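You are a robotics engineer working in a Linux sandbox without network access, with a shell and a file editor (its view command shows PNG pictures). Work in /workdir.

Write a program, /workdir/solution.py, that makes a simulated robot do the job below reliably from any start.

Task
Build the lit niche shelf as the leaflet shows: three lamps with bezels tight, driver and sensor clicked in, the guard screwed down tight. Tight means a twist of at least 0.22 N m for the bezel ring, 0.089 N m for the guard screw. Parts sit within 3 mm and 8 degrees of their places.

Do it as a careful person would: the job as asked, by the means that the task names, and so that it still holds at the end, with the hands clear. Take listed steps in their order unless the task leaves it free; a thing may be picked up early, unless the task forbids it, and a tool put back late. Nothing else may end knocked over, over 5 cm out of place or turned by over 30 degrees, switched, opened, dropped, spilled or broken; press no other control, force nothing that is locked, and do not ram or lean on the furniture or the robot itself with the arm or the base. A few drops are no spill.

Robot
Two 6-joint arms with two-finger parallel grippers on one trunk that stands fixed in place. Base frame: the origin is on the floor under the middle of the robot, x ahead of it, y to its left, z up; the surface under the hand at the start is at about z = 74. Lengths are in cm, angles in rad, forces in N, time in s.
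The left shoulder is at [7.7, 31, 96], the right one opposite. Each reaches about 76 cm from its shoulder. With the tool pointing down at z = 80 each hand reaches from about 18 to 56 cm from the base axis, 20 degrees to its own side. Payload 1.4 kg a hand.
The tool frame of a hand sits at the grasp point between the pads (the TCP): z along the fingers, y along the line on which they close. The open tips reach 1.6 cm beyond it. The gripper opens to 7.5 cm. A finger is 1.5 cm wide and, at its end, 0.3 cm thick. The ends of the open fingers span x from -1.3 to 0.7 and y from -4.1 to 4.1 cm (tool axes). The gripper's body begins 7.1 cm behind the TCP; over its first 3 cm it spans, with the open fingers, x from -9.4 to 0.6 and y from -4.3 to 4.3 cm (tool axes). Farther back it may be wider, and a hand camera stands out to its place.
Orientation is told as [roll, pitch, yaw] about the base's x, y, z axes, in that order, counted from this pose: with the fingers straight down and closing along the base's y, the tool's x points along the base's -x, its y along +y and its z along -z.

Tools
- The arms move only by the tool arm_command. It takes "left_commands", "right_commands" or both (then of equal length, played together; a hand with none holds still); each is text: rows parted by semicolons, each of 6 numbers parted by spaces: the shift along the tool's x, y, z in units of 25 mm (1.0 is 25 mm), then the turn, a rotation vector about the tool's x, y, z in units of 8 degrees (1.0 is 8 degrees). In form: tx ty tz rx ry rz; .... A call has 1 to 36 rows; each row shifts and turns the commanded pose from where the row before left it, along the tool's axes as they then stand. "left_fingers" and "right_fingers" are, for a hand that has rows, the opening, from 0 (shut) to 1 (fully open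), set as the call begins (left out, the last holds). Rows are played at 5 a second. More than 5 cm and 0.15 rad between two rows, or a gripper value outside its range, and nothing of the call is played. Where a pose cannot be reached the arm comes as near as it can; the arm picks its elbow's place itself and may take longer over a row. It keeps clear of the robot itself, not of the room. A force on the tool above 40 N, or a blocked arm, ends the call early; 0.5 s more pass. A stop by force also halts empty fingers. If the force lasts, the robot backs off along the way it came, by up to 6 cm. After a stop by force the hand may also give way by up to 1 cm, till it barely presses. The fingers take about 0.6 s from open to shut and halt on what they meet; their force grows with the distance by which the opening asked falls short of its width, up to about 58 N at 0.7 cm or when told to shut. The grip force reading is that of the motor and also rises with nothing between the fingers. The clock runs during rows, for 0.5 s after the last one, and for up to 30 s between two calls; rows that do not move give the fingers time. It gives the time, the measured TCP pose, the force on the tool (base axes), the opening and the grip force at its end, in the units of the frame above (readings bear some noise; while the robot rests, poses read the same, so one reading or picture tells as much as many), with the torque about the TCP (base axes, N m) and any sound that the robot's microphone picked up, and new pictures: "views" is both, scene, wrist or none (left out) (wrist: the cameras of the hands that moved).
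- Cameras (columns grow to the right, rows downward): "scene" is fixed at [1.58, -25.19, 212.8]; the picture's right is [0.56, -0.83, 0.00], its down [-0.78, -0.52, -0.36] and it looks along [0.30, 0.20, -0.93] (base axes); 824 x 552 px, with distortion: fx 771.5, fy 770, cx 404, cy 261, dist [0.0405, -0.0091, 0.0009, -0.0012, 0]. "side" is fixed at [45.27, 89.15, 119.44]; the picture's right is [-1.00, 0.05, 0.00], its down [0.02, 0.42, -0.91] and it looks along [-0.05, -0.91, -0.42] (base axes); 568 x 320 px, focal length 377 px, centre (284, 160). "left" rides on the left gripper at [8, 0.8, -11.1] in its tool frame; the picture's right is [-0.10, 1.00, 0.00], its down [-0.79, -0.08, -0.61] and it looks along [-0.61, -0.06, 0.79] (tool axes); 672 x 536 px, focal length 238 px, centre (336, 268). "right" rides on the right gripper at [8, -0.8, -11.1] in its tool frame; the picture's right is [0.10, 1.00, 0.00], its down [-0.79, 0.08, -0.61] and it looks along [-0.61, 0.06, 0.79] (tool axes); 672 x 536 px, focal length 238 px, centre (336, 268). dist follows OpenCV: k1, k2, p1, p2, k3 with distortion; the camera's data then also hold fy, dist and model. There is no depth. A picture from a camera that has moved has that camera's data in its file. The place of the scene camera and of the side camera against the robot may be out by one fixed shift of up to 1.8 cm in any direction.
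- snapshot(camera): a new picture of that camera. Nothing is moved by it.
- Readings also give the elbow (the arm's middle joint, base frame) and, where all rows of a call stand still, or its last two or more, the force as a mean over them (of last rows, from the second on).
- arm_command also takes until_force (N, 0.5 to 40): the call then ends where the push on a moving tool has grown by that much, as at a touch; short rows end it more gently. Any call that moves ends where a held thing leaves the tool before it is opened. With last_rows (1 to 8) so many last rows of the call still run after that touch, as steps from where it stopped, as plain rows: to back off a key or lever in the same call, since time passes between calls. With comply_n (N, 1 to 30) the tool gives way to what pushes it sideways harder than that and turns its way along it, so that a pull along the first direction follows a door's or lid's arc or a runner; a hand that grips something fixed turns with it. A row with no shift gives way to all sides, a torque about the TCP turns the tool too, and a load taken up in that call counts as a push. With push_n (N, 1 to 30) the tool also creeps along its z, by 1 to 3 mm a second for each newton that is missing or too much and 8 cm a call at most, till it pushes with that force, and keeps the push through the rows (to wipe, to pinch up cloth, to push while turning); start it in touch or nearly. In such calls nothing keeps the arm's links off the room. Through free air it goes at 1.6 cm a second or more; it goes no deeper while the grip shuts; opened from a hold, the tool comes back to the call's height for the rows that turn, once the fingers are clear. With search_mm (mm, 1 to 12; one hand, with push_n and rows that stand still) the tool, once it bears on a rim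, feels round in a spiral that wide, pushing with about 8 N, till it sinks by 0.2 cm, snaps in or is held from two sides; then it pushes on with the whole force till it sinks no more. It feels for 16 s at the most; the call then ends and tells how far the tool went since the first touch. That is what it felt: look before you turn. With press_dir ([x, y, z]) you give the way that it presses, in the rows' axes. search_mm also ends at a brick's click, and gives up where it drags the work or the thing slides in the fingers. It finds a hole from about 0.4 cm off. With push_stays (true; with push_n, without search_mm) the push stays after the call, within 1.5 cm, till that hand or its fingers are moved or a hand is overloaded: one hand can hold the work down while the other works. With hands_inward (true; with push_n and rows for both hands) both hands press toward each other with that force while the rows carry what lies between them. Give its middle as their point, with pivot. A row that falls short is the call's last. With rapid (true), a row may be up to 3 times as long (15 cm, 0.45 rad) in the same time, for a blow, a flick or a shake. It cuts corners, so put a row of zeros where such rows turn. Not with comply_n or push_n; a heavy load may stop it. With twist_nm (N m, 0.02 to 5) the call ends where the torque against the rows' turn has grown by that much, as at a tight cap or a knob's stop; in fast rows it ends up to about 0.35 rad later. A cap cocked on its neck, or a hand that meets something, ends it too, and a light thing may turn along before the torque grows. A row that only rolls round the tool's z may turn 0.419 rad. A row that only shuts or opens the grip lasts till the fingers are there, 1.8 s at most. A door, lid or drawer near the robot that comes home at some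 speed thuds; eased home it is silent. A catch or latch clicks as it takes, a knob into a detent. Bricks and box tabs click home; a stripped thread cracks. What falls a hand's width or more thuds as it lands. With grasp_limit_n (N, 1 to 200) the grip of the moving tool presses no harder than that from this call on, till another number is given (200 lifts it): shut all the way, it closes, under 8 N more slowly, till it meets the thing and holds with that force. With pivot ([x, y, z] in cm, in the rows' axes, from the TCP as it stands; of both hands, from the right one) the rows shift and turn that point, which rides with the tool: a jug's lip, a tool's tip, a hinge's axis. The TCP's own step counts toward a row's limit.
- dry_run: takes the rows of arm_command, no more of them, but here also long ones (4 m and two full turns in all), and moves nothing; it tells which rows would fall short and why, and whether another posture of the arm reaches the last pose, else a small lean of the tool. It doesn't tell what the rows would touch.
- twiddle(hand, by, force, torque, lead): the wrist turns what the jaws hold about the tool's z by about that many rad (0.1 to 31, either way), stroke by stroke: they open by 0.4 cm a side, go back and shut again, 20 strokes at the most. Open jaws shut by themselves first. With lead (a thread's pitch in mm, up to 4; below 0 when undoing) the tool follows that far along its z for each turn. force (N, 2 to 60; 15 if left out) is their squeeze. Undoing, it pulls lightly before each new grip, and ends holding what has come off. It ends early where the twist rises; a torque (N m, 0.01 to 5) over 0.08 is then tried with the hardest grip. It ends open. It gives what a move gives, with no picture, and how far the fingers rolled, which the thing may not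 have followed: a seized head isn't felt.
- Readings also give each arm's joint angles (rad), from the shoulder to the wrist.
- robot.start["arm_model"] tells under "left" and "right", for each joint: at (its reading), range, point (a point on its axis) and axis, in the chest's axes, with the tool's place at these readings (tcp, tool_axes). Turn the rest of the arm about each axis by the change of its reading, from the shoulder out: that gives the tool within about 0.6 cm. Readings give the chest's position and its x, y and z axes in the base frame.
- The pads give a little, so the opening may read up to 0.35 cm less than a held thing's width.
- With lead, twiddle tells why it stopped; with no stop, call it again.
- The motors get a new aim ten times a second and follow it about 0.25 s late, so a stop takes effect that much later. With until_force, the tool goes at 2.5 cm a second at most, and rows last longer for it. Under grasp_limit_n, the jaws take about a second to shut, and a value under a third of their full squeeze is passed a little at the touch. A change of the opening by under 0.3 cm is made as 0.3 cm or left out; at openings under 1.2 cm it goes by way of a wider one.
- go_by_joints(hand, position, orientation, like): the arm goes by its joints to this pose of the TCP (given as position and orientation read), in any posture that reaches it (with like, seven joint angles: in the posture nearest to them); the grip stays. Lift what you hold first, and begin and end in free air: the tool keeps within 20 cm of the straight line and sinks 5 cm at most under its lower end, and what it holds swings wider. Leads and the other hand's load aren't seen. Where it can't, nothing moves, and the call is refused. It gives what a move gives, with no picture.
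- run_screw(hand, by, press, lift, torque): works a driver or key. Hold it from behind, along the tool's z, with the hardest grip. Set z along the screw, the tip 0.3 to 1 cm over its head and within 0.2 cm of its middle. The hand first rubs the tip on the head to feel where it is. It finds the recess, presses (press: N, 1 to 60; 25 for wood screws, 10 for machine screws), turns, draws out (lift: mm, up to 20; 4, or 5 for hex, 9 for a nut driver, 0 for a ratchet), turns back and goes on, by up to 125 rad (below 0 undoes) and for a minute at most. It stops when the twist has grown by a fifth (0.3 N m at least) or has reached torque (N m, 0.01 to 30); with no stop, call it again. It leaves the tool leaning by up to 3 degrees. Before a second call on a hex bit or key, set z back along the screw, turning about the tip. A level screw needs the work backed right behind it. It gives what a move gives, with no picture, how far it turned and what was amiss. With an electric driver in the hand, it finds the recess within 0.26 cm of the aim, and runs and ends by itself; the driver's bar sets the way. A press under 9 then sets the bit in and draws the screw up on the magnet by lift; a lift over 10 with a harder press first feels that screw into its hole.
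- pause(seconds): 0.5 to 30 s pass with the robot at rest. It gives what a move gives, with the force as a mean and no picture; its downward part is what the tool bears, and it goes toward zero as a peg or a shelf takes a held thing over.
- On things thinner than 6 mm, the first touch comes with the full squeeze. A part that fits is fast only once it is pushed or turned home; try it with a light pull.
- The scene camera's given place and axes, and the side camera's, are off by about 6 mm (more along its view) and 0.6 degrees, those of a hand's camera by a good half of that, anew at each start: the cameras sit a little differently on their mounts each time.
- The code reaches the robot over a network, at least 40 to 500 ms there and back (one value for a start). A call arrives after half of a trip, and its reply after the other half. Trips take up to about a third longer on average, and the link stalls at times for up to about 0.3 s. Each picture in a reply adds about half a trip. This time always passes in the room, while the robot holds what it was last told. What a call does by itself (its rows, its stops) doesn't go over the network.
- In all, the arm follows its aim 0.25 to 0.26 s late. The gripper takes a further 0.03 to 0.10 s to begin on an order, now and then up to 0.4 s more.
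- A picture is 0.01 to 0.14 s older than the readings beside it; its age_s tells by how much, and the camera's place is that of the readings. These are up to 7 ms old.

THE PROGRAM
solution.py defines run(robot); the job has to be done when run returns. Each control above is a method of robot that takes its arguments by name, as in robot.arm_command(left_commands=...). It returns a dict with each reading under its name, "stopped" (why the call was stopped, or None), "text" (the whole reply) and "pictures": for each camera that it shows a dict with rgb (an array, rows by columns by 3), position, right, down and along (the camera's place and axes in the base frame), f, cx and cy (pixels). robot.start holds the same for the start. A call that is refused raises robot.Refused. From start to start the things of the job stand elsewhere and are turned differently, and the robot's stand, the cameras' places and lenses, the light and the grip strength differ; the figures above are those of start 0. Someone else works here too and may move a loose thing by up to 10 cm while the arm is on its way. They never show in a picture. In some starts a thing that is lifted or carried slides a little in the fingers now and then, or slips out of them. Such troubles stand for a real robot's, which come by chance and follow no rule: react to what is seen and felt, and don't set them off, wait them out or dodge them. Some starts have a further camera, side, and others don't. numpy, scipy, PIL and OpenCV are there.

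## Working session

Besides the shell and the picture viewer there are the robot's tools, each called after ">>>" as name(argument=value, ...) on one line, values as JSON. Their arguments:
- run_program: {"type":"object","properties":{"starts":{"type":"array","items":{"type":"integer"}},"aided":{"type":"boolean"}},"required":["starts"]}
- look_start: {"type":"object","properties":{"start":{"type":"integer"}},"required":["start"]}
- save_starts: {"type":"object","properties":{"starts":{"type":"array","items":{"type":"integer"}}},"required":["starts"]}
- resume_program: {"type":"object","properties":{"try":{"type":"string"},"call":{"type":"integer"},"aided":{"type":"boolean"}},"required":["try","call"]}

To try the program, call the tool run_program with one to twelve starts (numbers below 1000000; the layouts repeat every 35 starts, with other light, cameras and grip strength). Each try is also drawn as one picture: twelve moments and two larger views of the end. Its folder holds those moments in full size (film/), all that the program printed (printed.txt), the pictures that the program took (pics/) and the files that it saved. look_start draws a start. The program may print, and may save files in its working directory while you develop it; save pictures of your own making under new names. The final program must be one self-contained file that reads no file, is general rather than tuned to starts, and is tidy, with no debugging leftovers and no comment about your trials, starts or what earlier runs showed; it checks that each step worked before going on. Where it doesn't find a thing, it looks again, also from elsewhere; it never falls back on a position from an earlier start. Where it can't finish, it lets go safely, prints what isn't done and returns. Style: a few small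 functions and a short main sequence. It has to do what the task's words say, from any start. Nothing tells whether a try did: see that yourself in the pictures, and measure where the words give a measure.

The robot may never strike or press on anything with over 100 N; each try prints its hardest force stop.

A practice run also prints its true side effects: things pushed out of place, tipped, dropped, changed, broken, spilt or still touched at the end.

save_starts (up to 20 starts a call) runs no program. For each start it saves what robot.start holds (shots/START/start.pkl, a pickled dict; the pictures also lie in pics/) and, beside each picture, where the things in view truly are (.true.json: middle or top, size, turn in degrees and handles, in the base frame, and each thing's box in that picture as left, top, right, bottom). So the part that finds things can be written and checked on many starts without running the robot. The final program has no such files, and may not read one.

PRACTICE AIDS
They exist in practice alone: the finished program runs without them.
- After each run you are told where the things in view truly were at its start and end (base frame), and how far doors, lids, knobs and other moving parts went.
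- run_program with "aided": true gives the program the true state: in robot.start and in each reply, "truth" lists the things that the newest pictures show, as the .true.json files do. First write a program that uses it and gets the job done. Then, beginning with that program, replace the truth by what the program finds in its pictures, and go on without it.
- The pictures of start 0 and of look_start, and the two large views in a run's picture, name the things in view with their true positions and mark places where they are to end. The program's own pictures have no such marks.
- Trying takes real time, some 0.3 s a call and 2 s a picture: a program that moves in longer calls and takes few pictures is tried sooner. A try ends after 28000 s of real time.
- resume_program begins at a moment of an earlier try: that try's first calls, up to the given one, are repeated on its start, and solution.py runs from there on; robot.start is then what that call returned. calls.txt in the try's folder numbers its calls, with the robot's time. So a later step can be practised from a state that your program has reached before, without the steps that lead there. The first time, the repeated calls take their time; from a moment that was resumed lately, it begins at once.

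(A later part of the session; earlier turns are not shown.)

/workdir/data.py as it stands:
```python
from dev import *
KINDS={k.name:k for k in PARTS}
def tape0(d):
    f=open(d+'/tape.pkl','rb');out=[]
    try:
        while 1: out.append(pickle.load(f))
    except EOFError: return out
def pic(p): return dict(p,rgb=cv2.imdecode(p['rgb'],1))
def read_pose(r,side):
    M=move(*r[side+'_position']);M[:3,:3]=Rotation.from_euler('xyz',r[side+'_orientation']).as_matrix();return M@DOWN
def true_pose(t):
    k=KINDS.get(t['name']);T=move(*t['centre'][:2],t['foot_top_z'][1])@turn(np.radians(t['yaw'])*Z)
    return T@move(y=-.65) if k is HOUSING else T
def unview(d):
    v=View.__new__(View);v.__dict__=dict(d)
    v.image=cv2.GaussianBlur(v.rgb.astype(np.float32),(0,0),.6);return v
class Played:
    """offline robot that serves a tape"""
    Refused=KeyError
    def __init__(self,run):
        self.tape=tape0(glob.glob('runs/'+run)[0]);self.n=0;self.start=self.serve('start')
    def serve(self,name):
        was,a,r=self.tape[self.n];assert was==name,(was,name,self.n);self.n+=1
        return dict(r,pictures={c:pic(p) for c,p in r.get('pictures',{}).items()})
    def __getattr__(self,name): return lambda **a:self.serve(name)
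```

```bash
cd /workdir && for s in 22 5 11; do d=runs/042_start$s; echo "== $s"; awk '/===== screw0/{p=1} p' $d/out.txt | grep -v "learn\|shelf 1.2\|stops so far\|rehearse\|back\|settle\|centre" | sed 's/  */ /g; s/\[ /[/g; s/ \]/]/g' | awk '/===== fix/{q=1} q' | cut -c1-140 | head -${N:-70}; done | head -150
```

```text
== 22
1211 ===== fix at 2825 05:59:57 cpu 207
1220 stroke 0.0 0.78 39.1 [0.3 0.9 2.9]
1221 end 3.0 0.78 39.4 [-3.3 0.5 2.] twists [10]
1225 stroke 3.0 0.78 47.2 [-0.8 0.7 0.6]
1226 end 3.0 0.8 48.9 [-1. 1.2 1.2] twists [20]
1232 stroke 6.0 0.78 46.5 [-2.7 1.1 2.2]
1233 end 3.0 0.8 47.2 [0.2 0.9 2.1] twists [11]
1237 stroke 9.0 0.78 47.6 [-1.2 0.3 2.2]
1238 end 3.0 0.8 48.0 [-1.7 1.1 2.] twists [13]
1243 stroke 12.0 0.78 47.0 [-1.8 0.1 1.6]
1244 end 3.0 0.8 47.8 [-0.8 0.9 0.6] twists [21]
1247 stroke 14.9 0.78 40.0 [-1. 0.4 1.3]
1248 end 3.0 0.8 40.2 [-0.7 1.1 0.8] twists [17]
1253 stroke 17.9 0.8 46.5 [-0.7 0.1 0.8]
1254 end 3.0 0.8 46.5 [-0.4 0.2 0.5] twists [16]
1258 stroke 20.9 0.78 47.2 [-0.6 -0.1 0.8]
1259 end 3.0 0.78 47.3 [-0.5 0.5 -0.1] twists [14]
1272 stroke 23.9 0.78 47.8 [-1.4 0.9 0.6]
1273 end 3.0 0.78 47.5 [0.8 1.9 -0.3] twists [14]
1285 stroke 26.9 0.74 50.5 [0.4 1. 4.9]
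1286 end 3.0 0.74 50.1 [0.6 1.7 3.8] twists [16]
1299 stroke 29.9 0.78 59.7 [-1.1 0.7 0.8]
1300 end 3.0 0.78 59.7 [0.7 1.3 0.6] twists [15]
1312 stroke 32.9 0.78 47.7 [-0.6 0.5 0.9]
1313 end 3.0 0.78 47.5 [0.5 1. 0.2] twists [15]
1326 stroke 35.9 0.78 47.2 [0.1 0.7 0.3]
1327 end 3.0 0.78 47.9 [1.1 0.7 0.3] twists [19]
1347 standing -0.7635052191798763 -0.355945437335663
1353 stroke 38.9 0.74 41.4 [-0.1 0.1 2.5]
1354 end 3.0 0.74 40.7 [1. 0.9 1.] twists [12]
1359 stroke 41.9 0.76 59.6 [-0.4 0.1 0.7]
1360 end 3.0 0.74 60.4 [1. 0.6 1.8] twists [20]
1364 stroke 44.8 0.78 46.3 [-2.1 0.5 0.6]
1365 end 3.0 0.78 46.6 [2.9 1.5 0.7] twists [16]
1370 stroke 47.8 0.78 47.6 [-0.4 0.8 0.8]
1371 end 3.0 0.78 47.9 [3.4 1.9 0.3] twists [20]
1374 ## fix OK 468
1374 ===== fix at 3292 06:29:10 cpu 217
1383 stroke 0.0 0.78 40.4 [-0.4 -0.5 1.8]
1384 end 3.0 0.8 41.6 [-2.7 1.1 1.2] twists [9]
1389 stroke 3.0 0.78 46.2 [0.1 -0.3 1.6]
1390 end 3.0 0.8 48.3 [-2.8 1.7 1.7] twists [11]
1394 stroke 6.0 0.8 39.4 [1. -1.1 1.]
1395 end 3.0 0.8 39.0 [-4.1 0.9 0.4] twists [11]
1401 shelf 3 111 0.17
1401 TROUBLE the shelf is not where it was
1408 scene shelf 0.2517985611510791
1408 scene shelf 0.7649880095923262
1429 stroke 9.0 0.8 41.8 [-0.3 -0.3 1.8]
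1430 end 2.7 0.8 41.7 [-1.3 1.1 1.3] twists [11]
1435 stroke 11.7 0.8 47.5 [-1.3 -0. 1.5]
1436 end 2.7 0.8 47.1 [0.3 0.9 1.5] twists [15]
1441 stroke 14.4 0.8 45.9 [1.6 -1.2 1.4]
1442 end 2.7 0.8 45.7 [-4.4 -0.2 0.4] twists [15]
1446 stroke 17.2 0.78 47.0 [-0.2 -0.5 1.1]
1447 end 2.7 0.78 46.2 [-2.6 0.6 1.] twists [10]
1452 stroke 19.9 0.78 47.5 [-1.1 -0.6 1.2]
1453 end 2.7 0.78 48.0 [-3.1 1.6 1.3] twists [11]
1457 stroke 22.6 0.78 47.8 [-0.9 -0.2 1.1]
1458 end 2.7 0.78 48.7 [-2.1 0.6 1.3] twists [13]
1463 stroke 25.4 0.78 48.1 [-1.5 -0.9 1.6]
1464 end 2.7 0.78 47.8 [-1.2 1. 1.1] twists [13]
1468 stroke 28.1 0.78 47.5 [-1.2 -1.1 1.6]
1469 end 2.7 0.78 47.7 [-0.8 0.8 1.4] twists [12]
1474 stroke 30.8 0.78 47.5 [-2.6 -0.9 1.3]
1475 end 2.7 0.78 47.8 [0.6 1.7 1.5] twists [10]
1479 stroke 33.5 0.78 47.6 [-0.8 -1.3 1.6]
1480 end 2.7 0.78 47.6 [-0.2 0.8 1.2] twists [11]
1494 standing 0.7832499320507225 0.28310088783157994
1500 stroke 36.3 0.78 38.6 [-0.5 -0.8 1.4]
== 5
1181 ===== fix at 2727 06:08:54 cpu 167
1189 stroke 0.0 0.78 42.1 [1.2 0.1 0.5]
1190 end 1.7 0.78 41.9 [1.6 0.7 0.3] twists [12]
1194 stroke 1.7 0.78 41.0 [-0.5 -0.1 0.6]
1195 end 1.7 0.79 41.8 [0.6 2.3 0.2] twists [20]
1202 stroke 3.4 0.78 42.1 [-0.5 0.6 1.6]
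1203 end 1.7 0.79 42.3 [-0.6 3.7 1.4] twists [14]
1207 stroke 5.1 0.78 41.5 [1.8 1.4 1.6]
1208 end 1.7 0.79 42.8 [0.1 1.4 1.7] twists [25]
1214 stroke 6.8 0.79 40.8 [-2. -0.9 1.4]
1215 end 1.7 0.8 42.2 [0.2 3.7 1.1] twists [16]
1219 stroke 8.4 0.78 42.0 [0.4 0.2 1.2]
1220 end 1.7 0.79 42.3 [0.2 1.7 1.] twists [26]
1225 stroke 10.1 0.78 41.5 [0.7 -0. 1.5]
1226 end 1.7 0.79 42.1 [0.7 2. 1.5] twists [27]
1231 stroke 11.8 0.78 42.0 [-0.5 -0.3 1.5]
1232 end 1.7 0.79 41.9 [0.1 3.1 1.3] twists [20]
1245 stroke 13.5 0.78 41.6 [0.7 0.5 0.8]
1246 end 1.7 0.79 41.5 [0.1 1.1 0.8] twists [21]
1250 stroke 15.2 0.78 41.5 [-1.4 -0.6 0.7]
1251 end 1.7 0.79 42.1 [-0.2 2.5 0.5] twists [23]
1256 stroke 16.9 0.78 41.1 [-0.9 -0.1 1.2]
1257 end 1.7 0.79 42.5 [0.3 3.3 1.1] twists [23]
1261 stroke 18.6 0.79 40.6 [-1.2 -0.2 1.1]
1262 end 1.7 0.79 41.7 [0.2 3.2 1.2] twists [20]
1267 stroke 20.3 0.78 41.8 [-0. -0.3 1.]
1268 end 1.7 0.78 41.4 [0.5 2.6 1.1] twists [24]
1280 stroke 22.0 0.78 40.9 [1.4 0.3 0.6]
1281 end 1.7 0.78 42.0 [0.2 1.5 0.9] twists [18]
1286 stroke 23.7 0.78 41.9 [1.1 -0.2 1.4]
1287 end 1.7 0.77 41.6 [0.7 0.7 1.4] twists [33]
1299 stroke 25.4 0.78 42.2 [0.3 0.4 0.6]
1300 end 1.7 0.78 41.4 [0.7 1.9 0.7] twists [26]
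1313 stroke 27.0 0.78 41.1 [1.1 0.5 1.6]
1314 end 1.7 0.78 42.0 [0.2 0.7 1.8] twists [24]
1318 stroke 28.7 0.78 41.6 [0.6 0.9 1.5]
1319 end 1.7 0.78 41.9 [-0.1 1.4 1.6] twists [28]
1332 stroke 30.4 0.78 41.7 [1.1 0.9 1.4]
1333 end 1.7 0.78 41.8 [0.3 0.7 1.4] twists [29]
1337 stroke 32.1 0.78 41.7 [0.7 1. 1.1]
1338 end 1.7 0.78 41.6 [-0.1 1.6 1.3] twists [26]
1343 stroke 33.8 0.78 41.1 [-0.8 -0.6 0.8]
1344 end 1.7 0.78 42.0 [0.7 2.3 1.] twists [33]
1348 stroke 35.5 0.79 41.0 [-1.6 -0.9 0.6]
1349 end 1.7 0.78 41.9 [0.7 3.2 0.7] twists [32]
1362 standing 0.19291277610349766 0.11314026777384356
1368 stroke 37.2 0.79 41.2 [-0.2 1.1 1.]
1369 end 1.7 0.78 41.0 [-0.4 2.8 1.4] twists [38]
1373 stroke 38.9 0.78 42.2 [-2.5 -0. 1.]
1374 end 1.7 0.78 41.4 [-0.2 4.2 1.5] twists [37]
1379 stroke 40.6 0.78 41.4 [2. 1.3 0.2]
1380 end 1.7 0.78 41.7 [-0.3 3.7 0.7] twists [38]
1384 stroke 42.2 0.77 42.0 [-1.2 0.4 0.4]
1385 end 1.7 0.78 41.8 [-0.5 4.9 0.6] twists [37]
1398 stroke 43.9 0.77 41.9 [1.2 -0.5 0.9]
1399 end 1.7 0.78 41.6 [-0.2 3.4 1.5] twists [40]
1403 stroke 45.6 0.77 41.8 [-0.1 -0.2 0.9]
1404 end 1.7 0.78 42.3 [-0.1 4.7 1.6] twists [39]
1409 ## fix OK 528
1411 ===== end at 3259 06:51:15 cpu 178
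== 11
1017 ===== fix at 2425 05:54:07 cpu 151
1026 stroke 0.0 0.75 58.0 [0.3 1. 0.8]
1027 end 1.6 0.78 58.0 [-0.2 0.9 0.8] twists [60]
1031 stroke 1.6 0.79 44.6 [0.5 0.8 1.1]
1032 end 1.6 0.79 45.3 [-0.5 1.7 0.6] twists [16]
1036 stroke 3.1 0.79 37.9 [0.4 0.6 1.3]
1037 end 1.6 0.79 37.7 [-1. 1.9 1.2] twists [25]
1041 stroke 4.7 0.78 46.0 [-0.6 0.1 1.2]
1042 end 1.6 0.79 46.5 [-0.7 1.5 0.9] twists [20]
1047 stroke 6.2 0.78 44.8 [-0.5 -0.1 0.8]
1048 end 1.6 0.79 45.8 [-0.3 1.4 0.8] twists [25]
1051 stroke 7.8 0.78 38.3 [-0.5 0.1 0.7]
1052 ! 2515.5 right ['stopped in row 4 (right hand): the force on the tool passed its limit at 40 N (the readings are from after the stop); 
1061 stroke 7.9 0.78 45.3 [1.1 1. 1.4]
1062 end 1.6 0.79 46.6 [1.1 0.2 1.2] twists [27]
1065 stroke 9.5 0.78 37.3 [0.6 0.2 1.3]
1066 end 1.6 0.79 37.6 [0.2 1.9 1.1] twists [20]
```

```bash
cd /workdir && ls runs/042_start22 | head -20; ls runs/042_start22/film | head -20
```

```text
calls.txt
film
film.png
out.txt
p0022_high_shelf.pkl
p0053_examine_housing.pkl
p0055_high_housing.pkl
p0058_hover_housing.pkl
p0065_sight_housing.pkl
p0069_sight_housing.pkl
p0071_sight_housing.pkl
p0075_check_housing.pkl
p0080_examine_housing.pkl
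p0082_high_housing.pkl
p0084_hover_housing.pkl
p0090_sight_housing.pkl
p0093_sight_housing.pkl
p0095_sight_housing.pkl
p0099_check_housing.pkl
p0104_examine_housing.pkl
00_0s.png
01_170s.png
02_385s.png
03_816s.png
04_1157s.png
05_1653s.png
06_1889s.png
07_2316s.png
08_2497s.png
09_2870s.png
10_3356s.png
11_3726s.png
```

```bash
cd /workdir && cat > scr.sh <<'E'
#!/bin/bash
# scr.sh run_start: screw phase
d=/workdir/runs/${1%_*}_start${1#*_}; awk '/===== screw0/{p=1} /===== fix/{if(p)exit} p' $d/out.txt | grep -v "learn\|shelf 1.2\|stops so far\|rehearse\|back\|settle\|centre\|^[0-9]* *shelf\|scene shelf${2:+\\|$2}" | sed 's/  */ /g; s/\[ /[/g; s/ \]/]/g; s/guard screw //; s/the commanded pose is now the measured one//; s/stopped in row [0-9]* ([a-z]* hand)://' | cut -c1-${3:-135}
E
chmod +x scr.sh; ./scr.sh 042_0 "load\|track" ; echo; ./scr.sh 042_7 "load\|track"
```

```text
1099 ===== screw0 at 2625 05:56:16 cpu 240
1107 examine right [34.5 -28.5 74.5] 0.26 [0.9 1.8 0.7] tilt 80.0
1109 examine right [71.6 -18.4 73.6] 0.08 [1.6 -3. 0.7] tilt 80.0
1113 examine right [47.9 -39.9 74.5] 0.53 [0.8 0.2 1.2] tilt 80.0
1113 plan [48.1 -39. 75.9] tilt 80.0 right direct 4.2 best 4.2 take 2.3 hand tilt 44.0 None
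1120 lowered [2.9 -1.3 7.7 -0.7 -0.7 -0.2]
1122 shut 0.24 58.0
1122 TROUBLE the fingers did not get the guard screw
1133 examine right [48.8 -39.9 75.5] 0.5 [-0. 0.4 0.4] tilt 80.0
1133 plan [48.3 -38.8 76.] tilt 80.0 right direct 7.6 best 7.6 take 5.7 hand tilt 50.0 None
1141 lowered [8.2 -4.7 12.4 -1.6 -1.8 -0.4]
1141 TROUBLE the fingers met something beside the guard screw
1152 examine right [34.5 -28.5 74.5] 0.32 [0. 0.7 3.4] tilt 80.0
1154 examine right [71.6 -18.4 73.6] 0.08 [1.6 -3. 0.7] tilt 80.0
1156 examine right [73.3 -12.3 73.6] 0.26 [2.4 1.1 0.9] tilt 80.0
1162 examine left [83. 22.2 73.6] 0.32 [-2. 0.1 1.5] tilt 80.0
1168 examine right [44.4 -38.6 74.5] 0.43 [-0.1 0.3 1.9] tilt 0.0
1170 examine right [33.6 -9.6 76.4] 0.06 [-0.1 -2.4 0.8] tilt 80.0
1174 examine right [57.5 -36.3 74.5] 0.48 [-0.1 0.4 1.6] tilt 80.0
1174 plan [58.2 -35.9 76.2] tilt 80.0 right direct inf best 9.4 take 0.7 hand tilt 10.0 (array([49.2, -21.1, 75.4]), np.float64(80.0))
1182 lowered [0.8 1.2 5.5 -0. -0.2 0.1]
1184 shut 0.78 45.8
1197 examine right [49.5 -20.2 75.3] 0.53 [0.1 0. 0.1] tilt 80.0
1197 plan [49.6 -21.1 75.6] tilt 80.0 right direct 4.3 best 4.3 take 2.4 hand tilt 44.0 None
1205 lowered [1.2 -0. 5.7 0.1 -0.1 0.]
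1207 shut 0.75 41.9
1215 off seat [3.4 4. 5.2] [-0.6 -2.3 -0.2]
1220 off seat [0.3 0.3 5.1] [1.1 -0.5 -0.1]
1221 ! 2920.6 right [' the held thing left the tool; ']
1221 TROUBLE the right arm was stopped:  the held thing left the tool; 
1232 examine right [31. -9.9 77.7] 0.48 [-1.3 0.2 0.9] tilt 0.0
1232 plan [29.6 -9.7 79.4] tilt 0.0 right direct 2.5 best 2.5 take 1.1 hand tilt 30.0 None
1234 TROUBLE the is not where it was
1240 ## screw0 FAILED the is not where it was
1240 ===== screw1 at 2957 06:01:01 cpu 270
1243 examine right [29.6 -9.7 78.6] 0.11 [0.3 2.6 -1.1] tilt 80.0
1247 examine right [34.5 -28.5 74.5] 0.33 [-0.1 1. 3.3] tilt 80.0
1253 examine left [33.8 0.4 76.4] 0.14 [2.6 -0.1 0.7] tilt 80.0
1257 examine right [33.8 -9.3 76.4] 0.06 [0. 2.2 1.1] tilt 80.0
1259 examine right [71.6 -18.4 73.6] 0.11 [1.2 -2.9 0.7] tilt 80.0
1263 examine right [73.3 -12.3 73.6] 0.0 [1. 0.3 1.] tilt 0.0
1267 examine left [33.6 10.3 76.4] 0.17 [2.9 2.2 0.9] tilt 80.0
1271 examine left [83. 22.2 73.6] 0.29 [0.1 -0.7 0.6] tilt 80.0
1277 examine right [44.4 -38.6 74.5] 0.44 [-0. 0.7 1.5] tilt 0.0
1279 examine right [76.1 -1.9 73.6] 0.05 [2.5 -2.7 0.4] tilt 80.0
1281 examine right [31.8 -34.3 74.5] 0.26 [0.7 0.9 0.7] tilt 80.0
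1283 examine right [32. -26.5 74.5] 0.27 [0.8 0.3 0.7] tilt 80.0
1287 examine left [32. 27.5 74.5] 0.13 [-0. 3. 0.7] tilt 80.0
1293 examine right [34.5 -27.3 74.5] 0.28 [-0.3 -0.6 2.8] tilt 0.0
1297 examine right [49. -39.3 75.5] 0.59 [-0.4 0.3 0.5] tilt 80.0
1297 plan [48. -38.4 76.2] tilt 80.0 right direct 8.7 best 8.7 take 5.8 hand tilt 50.0 None
1305 lowered [11.5 -1.6 12.8 -0.4 -3.3 -0.4]
1305 TROUBLE the fingers met something beside the guard screw
1316 examine right [34.5 -28.5 74.5] 0.33 [-0.7 0.7 4.5] tilt 80.0
1320 examine left [33.8 0.4 76.4] 0.18 [2.1 2. 0.8] tilt 80.0
1324 examine right [33.8 -9.3 76.4] 0.07 [1.5 2.9 1.] tilt 80.0
1326 examine right [71.6 -18.4 73.6] 0.1 [1.2 -3. 0.6] tilt 80.0
1328 examine right [73.3 -12.3 73.6] 0.29 [2.4 1.3 0.8] tilt 80.0
1330 examine right [76.1 -1.9 73.6] 0.02 [-2.4 2.4 0.8] tilt 80.0
1334 examine right [44.4 -38.6 74.5] 0.44 [-0. 0.7 1.5] tilt 0.0
1338 examine left [33.3 10.1 76.4] 0.13 [2.4 1.8 0.7] tilt 80.0
1342 examine left [83. 22.2 73.6] 0.19 [-0.8 -1.4 1.3] tilt 0.0
1346 examine right [31.8 -34.3 74.5] 0.26 [0.7 0.8 0.7] tilt 80.0
1348 examine right [32.3 -26.3 74.5] 0.26 [0.6 -0.1 0.7] tilt 80.0
1352 examine left [32. 27.5 74.5] 0.1 [-0.1 -0.1 0.9] tilt 80.0
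1358 examine right [34.5 -27.3 74.5] 0.29 [-1.3 -0.3 4.8] tilt 80.0
1362 examine right [48.9 -39.1 75.3] 0.53 [0.2 0.3 0.1] tilt 80.0
1362 plan [48.6 -38.1 75.6] tilt 80.0 right direct 10.6 best 8.2 take 0.0 hand tilt 2.0 (array([38.5, -18.8, 75.4]), np.float64(80.0))
1370 lowered [0.6 0.2 1.8 0.1 0. 0.]
1372 shut 0.78 44.4
1385 examine right [39.4 -19.1 75.1] 0.42 [0.1 -0. -0.] tilt 80.0
1385 plan [38.8 -18.7 75.3] tilt 80.0 left direct 4.3 best 4.3 take 2.4 hand tilt 44.0 None
1395 lowered [-1.3 0.7 0.8 0. -0.1 0.2]
1396 shut 0.09 0.0
1396 TROUBLE the fingers did not get the guard screw
1407 examine right [39.1 -18.8 75.9] 0.49 [2.3 -0.4 -0.9] tilt 80.0
1407 plan [41.2 -18.3 75.2] tilt 80.0 right direct inf best 8.3 take 0.0 hand tilt 2.0 (array([45.8, -14.1, 74.5]), np.float64(80.0))
1414 lowered [0.4 -0.4 3.2 0.3 -0.4 -0.1]
1415 shut 0.78 39.5
1428 examine right [45.8 -15. 74.3] 0.54 [-0. -0.1 0.3] tilt 80.0
1428 plan [45.8 -14.2 74.7] tilt 80.0 left direct 4.2 best 4.2 take 2.3 hand tilt 44.0 None
1438 lowered [1.4 -0.7 5.7 -0.3 -0.3 0.2]
1440 shut 0.78 43.9
1449 off seat [0.3 1.3 15.4] [1.1 -0. 0.4]
1454 off seat [2.7 -1.5 12.7] [1. -0.3 0.1]
1458 TROUBLE the is not where it was
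1469 examine left [28.9 4. 78.8] 0.13 [0.1 -2.9 -1.6] tilt 80.0
1475 examine right [34.5 -28.5 74.5] 0.35 [-0.7 0.7 4.5] tilt 80.0
1477 examine right [34.1 -9.3 76.4] 0.06 [-0.9 -2.7 0.9] tilt 0.0
1479 examine right [71.6 -18.4 73.6] 0.08 [1.4 0.7 1.2] tilt 0.0
1483 examine left [83. 22.2 73.6] 0.29 [0.1 -0.8 0.8] tilt 80.0
1487 examine right [76.1 -1.9 73.6] 0.08 [2.6 -2.8 0.7] tilt 80.0
1491 examine right [44.4 -38.6 74.5] 0.43 [0. 0.6 1.5] tilt 0.0
1493 examine right [73.3 -12.3 73.6] 0.06 [-2.5 2.2 0.3] tilt 80.0
1495 examine right [32. -26.5 74.5] 0.26 [0.8 0.3 0.7] tilt 80.0
1499 examine left [27.6 5.1 76.4] 0.1 [-2.9 -2.4 0.5] tilt 80.0
1503 examine right [31.8 -34.3 74.5] 0.25 [0.8 0.8 0.7] tilt 80.0
1505 examine right [34.5 -27.3 74.5] 0.29 [1.1 -0.5 0.7] tilt 80.0
1509 examine left [32. 27.5 74.5] 0.1 [2.5 -0.1 1.3] tilt 0.0
1513 examine left [33.3 0.1 76.4] 0.13 [3.4 0.4 0.5] tilt 80.0
1515 examine left [33.1 10.1 76.4] 0.18 [2.9 2.5 1.1] tilt 80.0
1540 examine right [35.2 -27.9 74.5] 0.29 [-0.6 0.3 3.3] tilt 80.0
1542 examine right [43.9 -6.2 73.6] 0.04 [0.2 1.7 0.7] tilt 80.0
1544 examine right [58.8 -30. 74.5] 0.04 [1.9 -2.1 1.3] tilt 0.0
1546 examine right [43.6 -7.3 73.6] 0.12 [-2.5 -2.3 0.8] tilt 0.0
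1552 examine left [82.3 21.4 73.6] 0.28 [-0.4 0.3 1.3] tilt 80.0
1556 examine right [25.9 -66.8 73.6] 0.13 [-0.1 -0.2 0.7] tilt 80.0
1560 examine left [43.1 6.4 73.6] 0.15 [0.5 0.4 0.7] tilt 80.0
1564 examine right [71.8 -17.7 73.6] 0.17 [2.4 0.1 1.4] tilt 0.0
1566 examine right [32.5 -33.7 74.5] 0.29 [0.1 0.2 0.8] tilt 80.0
1568 examine right [29.2 -12.4 76.4] 0.04 [-2.5 0.4 0.5] tilt 80.0
1572 examine left [43.1 7.8 73.6] 0.11 [0.5 -1.6 0.9] tilt 80.0
1574 examine left [32.2 27. 74.5] 0.09 [2.4 0.2 1.3] tilt 0.0
1580 examine right [32.5 -25.9 74.5] 0.4 [3.1 -2. 0.9] tilt 80.0
1580 plan [34.9 -28.4 75.5] tilt 80.0 right direct inf best 52.3 take 37.0 hand tilt 37.0 (array([46. , -10.4, 74.5]), np.float64(80.0)
1580 shove right [34.4 -25.9 76.5] [3.8 -2.9 0.] -6.1 tilt 17.0 lean -8.0
1583 shove down [2.4 -0.1 19.2]
1584 shove end [-5.3 6.6 0.7]
1592 examine right [38.3 -30. 75.4] 0.32 [-2.8 1.6 -0.1] tilt 80.0
1596 examine right [34.5 -29. 74.5] 0.42 [-0.4 0.8 4.5] tilt 80.0
1596 plan [33.3 -28.1 79.1] tilt 80.0 left direct 8.0 best 8.0 take 6.1 hand tilt 45.0 None
1596 shove right [31.7 -25.2 76.5] [0.6 -4.8 0.] -7.2 tilt 0.0 lean 0.0
1599 shove down [2. 1.1 5.7]
1600 shove end [-7. 11.6 0.1]
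1606 examine right [34.6 -31.6 79.] 0.24 [-1.8 -1.9 -3.7] tilt 80.0
1610 examine right [34.1 -9.6 76.4] 0.07 [2.5 -0.9 0.7] tilt 80.0
1612 examine right [71.6 -18.4 73.6] 0.1 [1.2 -2.9 0.6] tilt 80.0
1616 examine right [44.4 -38.6 74.5] 0.44 [0. 0.7 1.5] tilt 0.0
1618 examine right [76.1 -1.9 73.6] 0.03 [1.9 2.1 1.3] tilt 80.0
1622 examine right [73.3 -12.3 73.6] 0.1 [0.7 3.4 1.6] tilt 0.0
1626 examine left [83. 22.2 73.6] 0.3 [0.1 -0.8 0.7] tilt 80.0
1628 examine left [27.6 5.1 76.4] 0.1 [-3.2 -1.3 0.3] tilt 80.0
1632 examine right [32. -34.3 74.5] 0.23 [0.5 0.9 0.7] tilt 80.0
1636 examine left [32. 27.5 74.5] 0.11 [-0. -0.1 0.7] tilt 80.0
1638 examine left [32. 35. 74.5] 0.16 [1.6 3. 0.5] tilt 80.0
1642 examine right [32. -26.5 74.5] 0.29 [0.8 0.2 0.7] tilt 80.0
1648 examine left [33.3 0.1 76.4] 0.13 [-4.7 3.3 0.3] tilt 80.0
1650 examine left [33.1 10.1 76.4] 0.17 [3. 2.3 0.9] tilt 80.0
1654 examine right [35.3 -27.8 74.5] 0.18 [-2.3 1.4 0.8] tilt 80.0
1677 examine right [43.6 -7. 73.6] 0.04 [0.7 1.5 0.7] tilt 80.0
1683 examine left [82.4 21.4 73.6] 0.29 [0.9 -0.7 0.5] tilt 80.0
1687 examine right [58.8 -29.7 74.5] 0.12 [2.5 2.9 1.] tilt 80.0
1689 examine right [25.9 -66.8 73.6] 0.14 [-0.2 -0.2 0.7] tilt 80.0
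1691 examine right [71.8 -17.6 73.6] 0.15 [2.5 -0.3 1.8] tilt 0.0
1695 examine left [43.1 6.9 73.6] 0.13 [0.5 -0.7 0.7] tilt 80.0
1699 examine right [36.2 -27.1 74.5] 0.09 [-1.7 -0.7 1.2] tilt 0.0
1701 examine right [29.2 -12.4 76.4] 0.04 [-2.4 0.2 0.4] tilt 80.0
1705 examine left [42.8 8.3 73.6] 0.09 [0.9 -2.3 0.7] tilt 80.0
1709 examine right [32.7 -33.3 74.5] 0.27 [-0.2 -0.2 0.6] tilt 80.0
1713 examine right [32.8 -25.9 74.5] 0.31 [-0.3 -1.2 3.7] tilt 80.0
1717 examine left [27.7 5.4 76.4] 0.1 [-2.5 -1.8 0.6] tilt 80.0
1719 examine left [32.2 27. 74.5] 0.09 [-0.2 0.3 0.7] tilt 80.0
1723 examine right [59.3 -28. 74.5] 0.25 [1.5 2.4 1.3] tilt 0.0
1725 examine right [34.1 -9.4 76.4] 0.06 [-0.9 -2.7 0.9] tilt 0.0
 File "solution.py", line 2190, in run
 try: _run(Tape(robot))
 ~~~~^^^^^^^^^^^^^
 File "solution.py", line 2185, in run
 def run(robot): job(robot, PARTS)
 ~~~^^^^^^^^^^^^^^
 File "solution.py", line 2178, in job
 if stage(rig, f'{kind.name.split()[-1]}{n}', seat_part, kind, seat, tries=tries):
 ~~~~~^^^^^^^^^^^^^^^^^^^^^^^^^^^^^^^^^^^^^^^^^^^^^^^^^^^^^^^^^^^^^^^^^^^^^^^^
 File "solution.py", line 2168, in stage
 try: persist(rig, step, *a, **k); say('##', name, 'OK', round(now(rig) - t)); return True
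 ~~~~~~~^^^^^^^^^^^^^^^^^^^^
 File "solution.py", line 2103, in persist
 return step(rig, *arguments)
 File "solution.py", line 2090, in seat_part
 part = find(rig, kind)
 File "solution.py", line 1556, in find
 part = examine(rig, guess)
 File "solution.py", line 1540, in examine
 score, part = (examine_screw if kind is SCREW else examine_part)(rig, arm, guess)
 ~~~~~~~~~~~~~~~~~~~~~~~~~~~~~~~~~~~~~~~~~~~~~~~~~~^^^^^^^^^^^^^^^^^
 File "solution.py", line 1507, in examine_screw
 for view in side_by_side(arm, arm.viewpoint(point), OPEN):
 ~~~~~~~~~~~~^^^^^^^^^^^^^^^^^^^^^^^^^^^^^^^^^
 File "solution.py", line 1500, in side_by_side
 arm.travel(arm.within_reach(move(*3.5 * side * T[:3, 1] * [1, 1, 0]) @ T, 0.2), width=width)
 ~~~~~~~~~~^^^^^^^^^^^^^^^^^^^^^^^^^^^^^^^^^^^^^^^^^^^^^^^^^^^^^^^^^^^^^^^^^^^^^^^^^^^^^^^^^^
 File "solution.py", line 732, in travel
 self.send([self.aim_at(T) for T in path + [goal]], **options)
 ~~~~~~~~~^^^^^^^^^^^^^^^^^^^^^^^^^^^^^^^^^^^^^^^^^^^^^^^^^^^^
 File "solution.py", line 685, in send
 self.run_rows(rows + [np.zeros(6)] * rest, width, **options)
 ~~~~~~~~~~~~~^^^^^^^^^^^^^^^^^^^^^^^^^^^^^^^^^^^^^^^^^^^^^^^
 File "solution.py", line 700, in run_rows
 self.call(self.robot.arm_command, **{self.side + "_commands": ";".join(rows[first:first + 36])}, **options)
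 ~~~~~~~~~^^^^^^^^^^^^^^^^^^^^^^^^^^^^^^^^^^^^^^^^^^^^^^^^^^^^^^^^^^^^^^^^^^^^^^^^^^^^^^^^^^^^^^^^^^^^^^^^^^
 File "solution.py", line 689, in call
 self.read(control(**arguments))
 ~~~~~~~^^^^^^^^^^^^^
 File "solution.py", line 2156, in call
 if reply.get('time_s', 0) > LIMIT[0]: raise KeyError('time limit')
 ^^^^^^^^^^^^^^^^^^^^^^^^^^^^
KeyError: 'time limit'


 889 ===== screw0 at 1947 05:47:02 cpu 123
 896 examine right [61.3 -27.3 73.6] 0.54 [0.6 0.4 0.7] tilt 80.0
 896 plan [61.4 -26.2 74.5] tilt 80.0 right direct 26.7 best 13.4 take 4.1 hand tilt 30.0 (array([46.9, -10.2, 75.4]), np.float64(80.0)
 904 lowered [1.5 -0.5 3.3 -0.1 -0.5 0.]
 906 shut 0.29 52.3
 919 examine right [47.9 -10.4 75.7] 0.49 [0.9 -0. -0.3] tilt 80.0
 919 plan [48. -10.1 75.6] tilt 80.0 right direct 5.4 best 5.4 take 3.5 hand tilt 45.0 None
 927 lowered [7.4 2.7 9.7 0.6 -1.9 0.]
 927 TROUBLE the fingers met something beside the guard screw
 938 examine right [49. -10.4 75.3] 0.57 [-0.2 -0.1 0.1] tilt 80.0
 938 plan [48.1 -10. 75.5] tilt 80.0 right direct inf best 8.3 take 0.1 hand tilt 2.0 (array([39. , -11.1, 75.4]), np.float64(80.0))
 946 lowered [-0.7 0.4 4. 0.1 -0.1 -0.]
 948 shut 0.8 42.0
 961 examine right [39.1 -10.3 75.1] 0.56 [0.1 -0.2 0.1] tilt 80.0
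 961 plan [39.2 -11.3 75.3] tilt 80.0 right direct 4.2 best 4.2 take 2.3 hand tilt 44.0 None
 969 lowered [0. -0.6 4.8 -0.1 0.1 -0.2]
 971 shut 0.8 41.5
 974 TROUBLE the has moved in the fingers
 990 examine right [46.4 -5.3 74.5] 0.64 [0. 0. -0.1] tilt 80.0
 990 plan [46.2 -6.1 74.6] tilt 80.0 right direct 4.2 best 4.2 take 2.3 hand tilt 44.0 None
 998 lowered [-0.3 -1.3 4.9 0. 0. -0.]
1000 shut 0.8 43.0
1008 off seat [3.1 3.5 -0.] [0.2 -0.2 0.1]
1013 off seat [0.2 0.1 -2.4] [0.1 0.3 0.3]
1017 check [0.4 -0.2 0.] 0.018249190161014894 [0. -0. 0.]
1017 ## screw0 OK 298
1017 ===== screw1 at 2245 05:51:27 cpu 146
1024 examine right [53.4 -35.5 73.6] 0.53 [0.7 0.9 0.8] tilt 80.0
1024 shove right [47.1 -36.4 75.6] [0. 4.3 0.] 0.7 tilt 0.0 lean 0.0
1027 shove down [0.6 -0. 4.9]
1028 shove end [0.8 -15. -0.4]
1036 examine right [54.1 -34.6 74.4] 0.56 [-0.2 -0.1 0.2] tilt 80.0
1036 plan [53.1 -34.6 74.8] tilt 80.0 right direct 5.5 best 5.5 take 3.5 hand tilt 50.0 None
1044 lowered [-1.2 0.2 5.2 -0.2 0.1 -0.]
1046 shut 0.78 42.1
1053 off seat [3.6 4.7 3.5] [-0.4 -0.2 0.1]
1057 off seat [-0.4 0.5 3.2] [0. 0.1 -0.2]
1062 off seat [-0.6 -0.3 3.5] [0.2 -0. 0.2]
1067 off seat [0.2 -0.8 3.2] [-0. 0.1 0.]
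1072 off seat [-1. 1.9 3.4] [-0.3 -0.1 -0.3]
1077 off seat [-1. 1.5 3.2] [0.3 0.1 0.]
1082 off seat [-1.2 -0.9 3.2] [0.6 0.2 -0.3]
1087 off seat [1.8 -2.6 3.2] [0.1 -0.1 0.2]
1092 off seat [-2.5 3.1 3.1] [-0.1 0.1 0.]
1092 TROUBLE the does not go in
1108 examine left [45.5 12.8 74.4] 0.58 [-0.1 -0.3 0.6] tilt 80.0
1108 plan [45.4 11.6 75.2] tilt 80.0 right direct 5.0 best 5.0 take 3.0 hand tilt 50.0 None
1118 lowered [1.5 0.7 5.6 0.1 0.1 -0.1]
1120 shut 0.78 42.6
1128 off seat [2.5 5.3 4.9] [-0. 0.2 -0.4]
1133 off seat [0.8 0.6 5.3] [-0.3 0.1 -0.]
1138 off seat [-0.2 0.9 5.] [-0.1 0.2 -0.]
1143 off seat [0.6 -1.1 5.4] [0.2 -0. -0.2]
1148 off seat [-0.7 -0.4 5.6] [-0.1 -0.1 -0.2]
1153 off seat [1.1 0.9 4.9] [0.1 0.3 -0.]
1157 off seat [-0.4 0.5 5.2] [-0. 0. -0.1]
1162 off seat [2.1 -1. 5.3] [0.2 -0. -0.1]
1167 off seat [-2.2 1.5 5.5] [0.3 -0.1 -0.]
1167 TROUBLE the does not go in
1183 examine left [46. 8.4 74.5] 0.57 [0.2 0.2 -0.] tilt 80.0
1183 plan [46.1 7.7 74.6] tilt 80.0 right direct 4.9 best 4.9 take 3.0 hand tilt 50.0 None
1193 lowered [-0.4 -2. 5.9 -0.2 0.2 -0.3]
1195 shut 0.82 42.0
1203 off seat [3.3 3.3 2.7] [0.2 -0. -0.3]
1208 off seat [0.7 0.1 2.3] [-0.2 0.2 -0.3]
1213 off seat [0.5 1.5 2.3] [-0.3 0.1 -0.1]
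1218 off seat [0.8 -1.2 2.6] [-0. 0. 0.1]
1223 off seat [-0.8 1. 2.4] [-0.2 0.1 -0.]
1228 off seat [0.9 0.6 3.2] [-0.2 -0.3 0.1]
1233 off seat [-1. -1.3 2.9] [0.1 -0.1 -0.1]
1238 off seat [1.2 -1.2 2.7] [-0. -0. -0.]
1243 off seat [-1.6 1.5 2.5] [-0. 0.1 -0.1]
1243 TROUBLE the does not go in
1259 examine right [38.2 -9.2 75.3] 0.57 [-0.1 -0.3 0.1] tilt 80.0
1259 plan [38.1 -10.3 75.5] tilt 80.0 right direct 4.9 best 4.9 take 3.0 hand tilt 50.0 None
1267 lowered [3.9 3.2 5.1 1.2 -0.6 0.4]
1269 shut 0.8 41.6
1277 off seat [3.4 5. 8.] [-0.2 -0.1 -0.1]
1282 off seat [0.8 0.3 8.3] [-0. -0.3 -0.3]
1286 off seat [0.3 1.4 7.9] [-0.2 -0.1 -0.1]
1291 off seat [1.3 -0.2 7.3] [0.2 0.2 -0.2]
1296 off seat [-1.2 0.5 7.7] [0. -0. -0.4]
1301 off seat [0.1 1.5 8.1] [0.2 -0.2 -0.1]
1306 off seat [-0.3 -1. 7.6] [0.3 0. -0.1]
1311 off seat [2.9 -0.5 7.3] [-0.1 0.2 -0.2]
1315 off seat [-1.5 2.5 7.6] [0.1 0.1 -0.2]
1315 TROUBLE the does not go in
1326 ## screw1 FAILED the does not go in
```

```bash
cd /workdir && cat pv.py | head -60; ls runs/042_start7 | grep -i screw | tr '\n' ' ' | cut -c1-2500
```

```text
# pv.py runprefix pattern[,pattern] cols size [half-window px] : crops round the part of the kept pictures
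from data import *
import os
KINDS['shelf']=SHELF
def load(f):
    d=pickle.load(open(f,'rb'));v=dict(d['view']);v['rgb']=cv2.imdecode(v['rgb'],1);v['free']=cv2.imdecode(v['free'],0).astype(np.float32)
    d['view']=unview(v);d['kind']=KINDS[d['kind']];d['name']=f.split('/')[1].split('start')[1]+':'+os.path.basename(f)[1:-4].lstrip('0');return d
def files(run,pats): return sorted(f for p in pats.split(',') for f in glob.glob(f'runs/{run}/p*{p}*.pkl'))
def crop(d,size,half,T=None,dots=True):
    v=d['view'];T=d['pose'] if T is None else T;u=v.project(carry(T,-d['kind'].height/3*Z)).astype(int);u=np.clip(u,0,[671,535])
    c=np.pad(v.rgb,((half,half),(half,half),(0,0)))[u[1]:u[1]+2*half,u[0]:u[0]+2*half,::-1];k=size/2/half
    im=cv2.resize(c,None,fx=k,fy=k,interpolation=cv2.INTER_CUBIC);px=lambda P:((v.project(carry(T,P))-u+half+.5)*k*16-8).astype(np.int32)
    if dots and d['kind'] is SCREW:
        for pts in np.split(SCREW.outline(),2): cv2.polylines(im,[cv2.convexHull(px(pts))],True,(0,255,0),1,cv2.LINE_AA,4)
    elif dots:
        for p in px(d['kind'].edges(carry(inv(T),v.eye))[:,:3]): cv2.circle(im,tuple(map(int,p)),12,(0,255,0),-1,cv2.LINE_AA,4)
    return label(im,d['name'])
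def true_of(d,kind=None,near=None):
    kind=kind or d['kind'];near=d['pose'][:3,3] if near is None else near
    ts=[t for t in d['truth'] or [] if t['name'].endswith(kind.name)]
    return min(ts,key=lambda t:norm(np.array(t['centre'])-near)) if ts else None
if __name__=='__main__':
    a=sys.argv;mont([crop(load(f),int(a[4]),int(a[5]) if len(a)>5 else 70,dots=len(a)<7) for f in files(a[1],a[2])],int(a[3]),'v/a.png')
p0894_examine_screw.pkl p0896_examine_screw.pkl p0898_high_screw.pkl p0900_high_screw.pkl p0917_examine_screw.pkl p0919_examine_screw.pkl p0921_high_screw.pkl p0923_high_screw.pkl p0936_examine_screw.pkl p0938_examine_screw.pkl p0940_high_screw.pkl p0942_high_screw.pkl p0959_examine_screw.pkl p0961_examine_screw.pkl p0963_high_screw.pkl p0965_high_screw.pkl p0974_sight_screw.pkl p0988_examine_screw.pkl p0990_examine_screw.pkl p0992_high_screw.pkl p0994_high_screw.pkl p1003_sight_screw.pkl p1006_sight_screw.pkl p1008_sight_screw.pkl p1011_sight_screw.pkl p1013_sight_screw.pkl p1017_check_screw.pkl p1022_examine_screw.pkl p1024_examine_screw.pkl p1034_examine_screw.pkl p1036_examine_screw.pkl p1038_high_screw.pkl p1040_high_screw.pkl p1049_sight_screw.pkl p1051_sight_screw.pkl p1053_sight_screw.pkl p1055_sight_screw.pkl p1057_sight_screw.pkl p1060_sight_screw.pkl p1062_sight_screw.pkl p1065_sight_screw.pkl p1067_sight_screw.pkl p1070_sight_screw.pkl p1072_sight_screw.pkl p1075_sight_screw.pkl p1077_sight_screw.pkl p1080_sight_screw.pkl p1082_sight_screw.pkl p1085_sight_screw.pkl p1087_sight_screw.pkl p1090_sight_screw.pkl p1092_sight_screw.pkl p1106_examine_screw.pkl p1108_examine_screw.pkl p1112_high_screw.pkl p1114_high_screw.pkl p1123_sight_screw.pkl p1126_sight_screw.pkl p1128_sight_screw.pkl p1131_sight_screw.pkl p1133_sight_screw.pkl p1136_sight_screw.pkl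 p1138_sight_screw.pkl p1141_sight_screw.pkl p1143_sight_screw.pkl p1146_sight_screw.pkl p1148_sight_screw.pkl p1151_sight_screw.pkl p1153_sight_screw.pkl p1155_sight_screw.pkl p1157_sight_screw.pkl p1160_sight_screw.pkl p1162_sight_screw.pkl p1165_sight_screw.pkl p1167_sight_screw.pkl p1181_examine_screw.pkl p1183_examine_screw.pkl p1187_high_screw.pkl p1189_high_screw.pkl p1198_sight_screw.pkl p1201_sight_screw.pkl p1203_sight_screw.pkl p1206_sight_screw.pkl p1208_sight_screw.pkl p1211_sight_screw.pkl p1213_sight_screw.pkl p1216_sight_screw.pkl p1218_sight_screw.pkl p1221_sight_screw.pkl p1223_sight_screw.pkl p1226_sight_screw.pkl p1228_sight_screw.pkl p1231_sight_screw.pkl p1233_sight_screw.pkl p1236_sight_screw.pkl p1238_sight_screw.pkl p1241_sight_screw.pkl p1243_sight_screw.pkl p1257_examine_screw.pkl p1259_examine_screw.pkl p1261_high_screw.pkl p1263_high_screw.pkl p1272_sight_screw.pkl p1275_sight_screw.pkl p1277_sight_screw.pkl p1280_sight_screw.pkl p1282_sight_screw.pkl p1284_sight_screw.pkl p1286_sight_screw.pkl p1289_sight_screw.pkl p1291_sight_screw.pkl p1294_sight_screw.pkl p1296_sight_sc
```

```bash
cd /workdir && rm -f v/a.png && python3 pv.py '042_start7' '1011_,1013_,1017_,1055_,1057_,1131_,1133_,1206_,1208_,1280_,1282_,0923_' 4 280 45 nodots
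```

```text
(no output)
```

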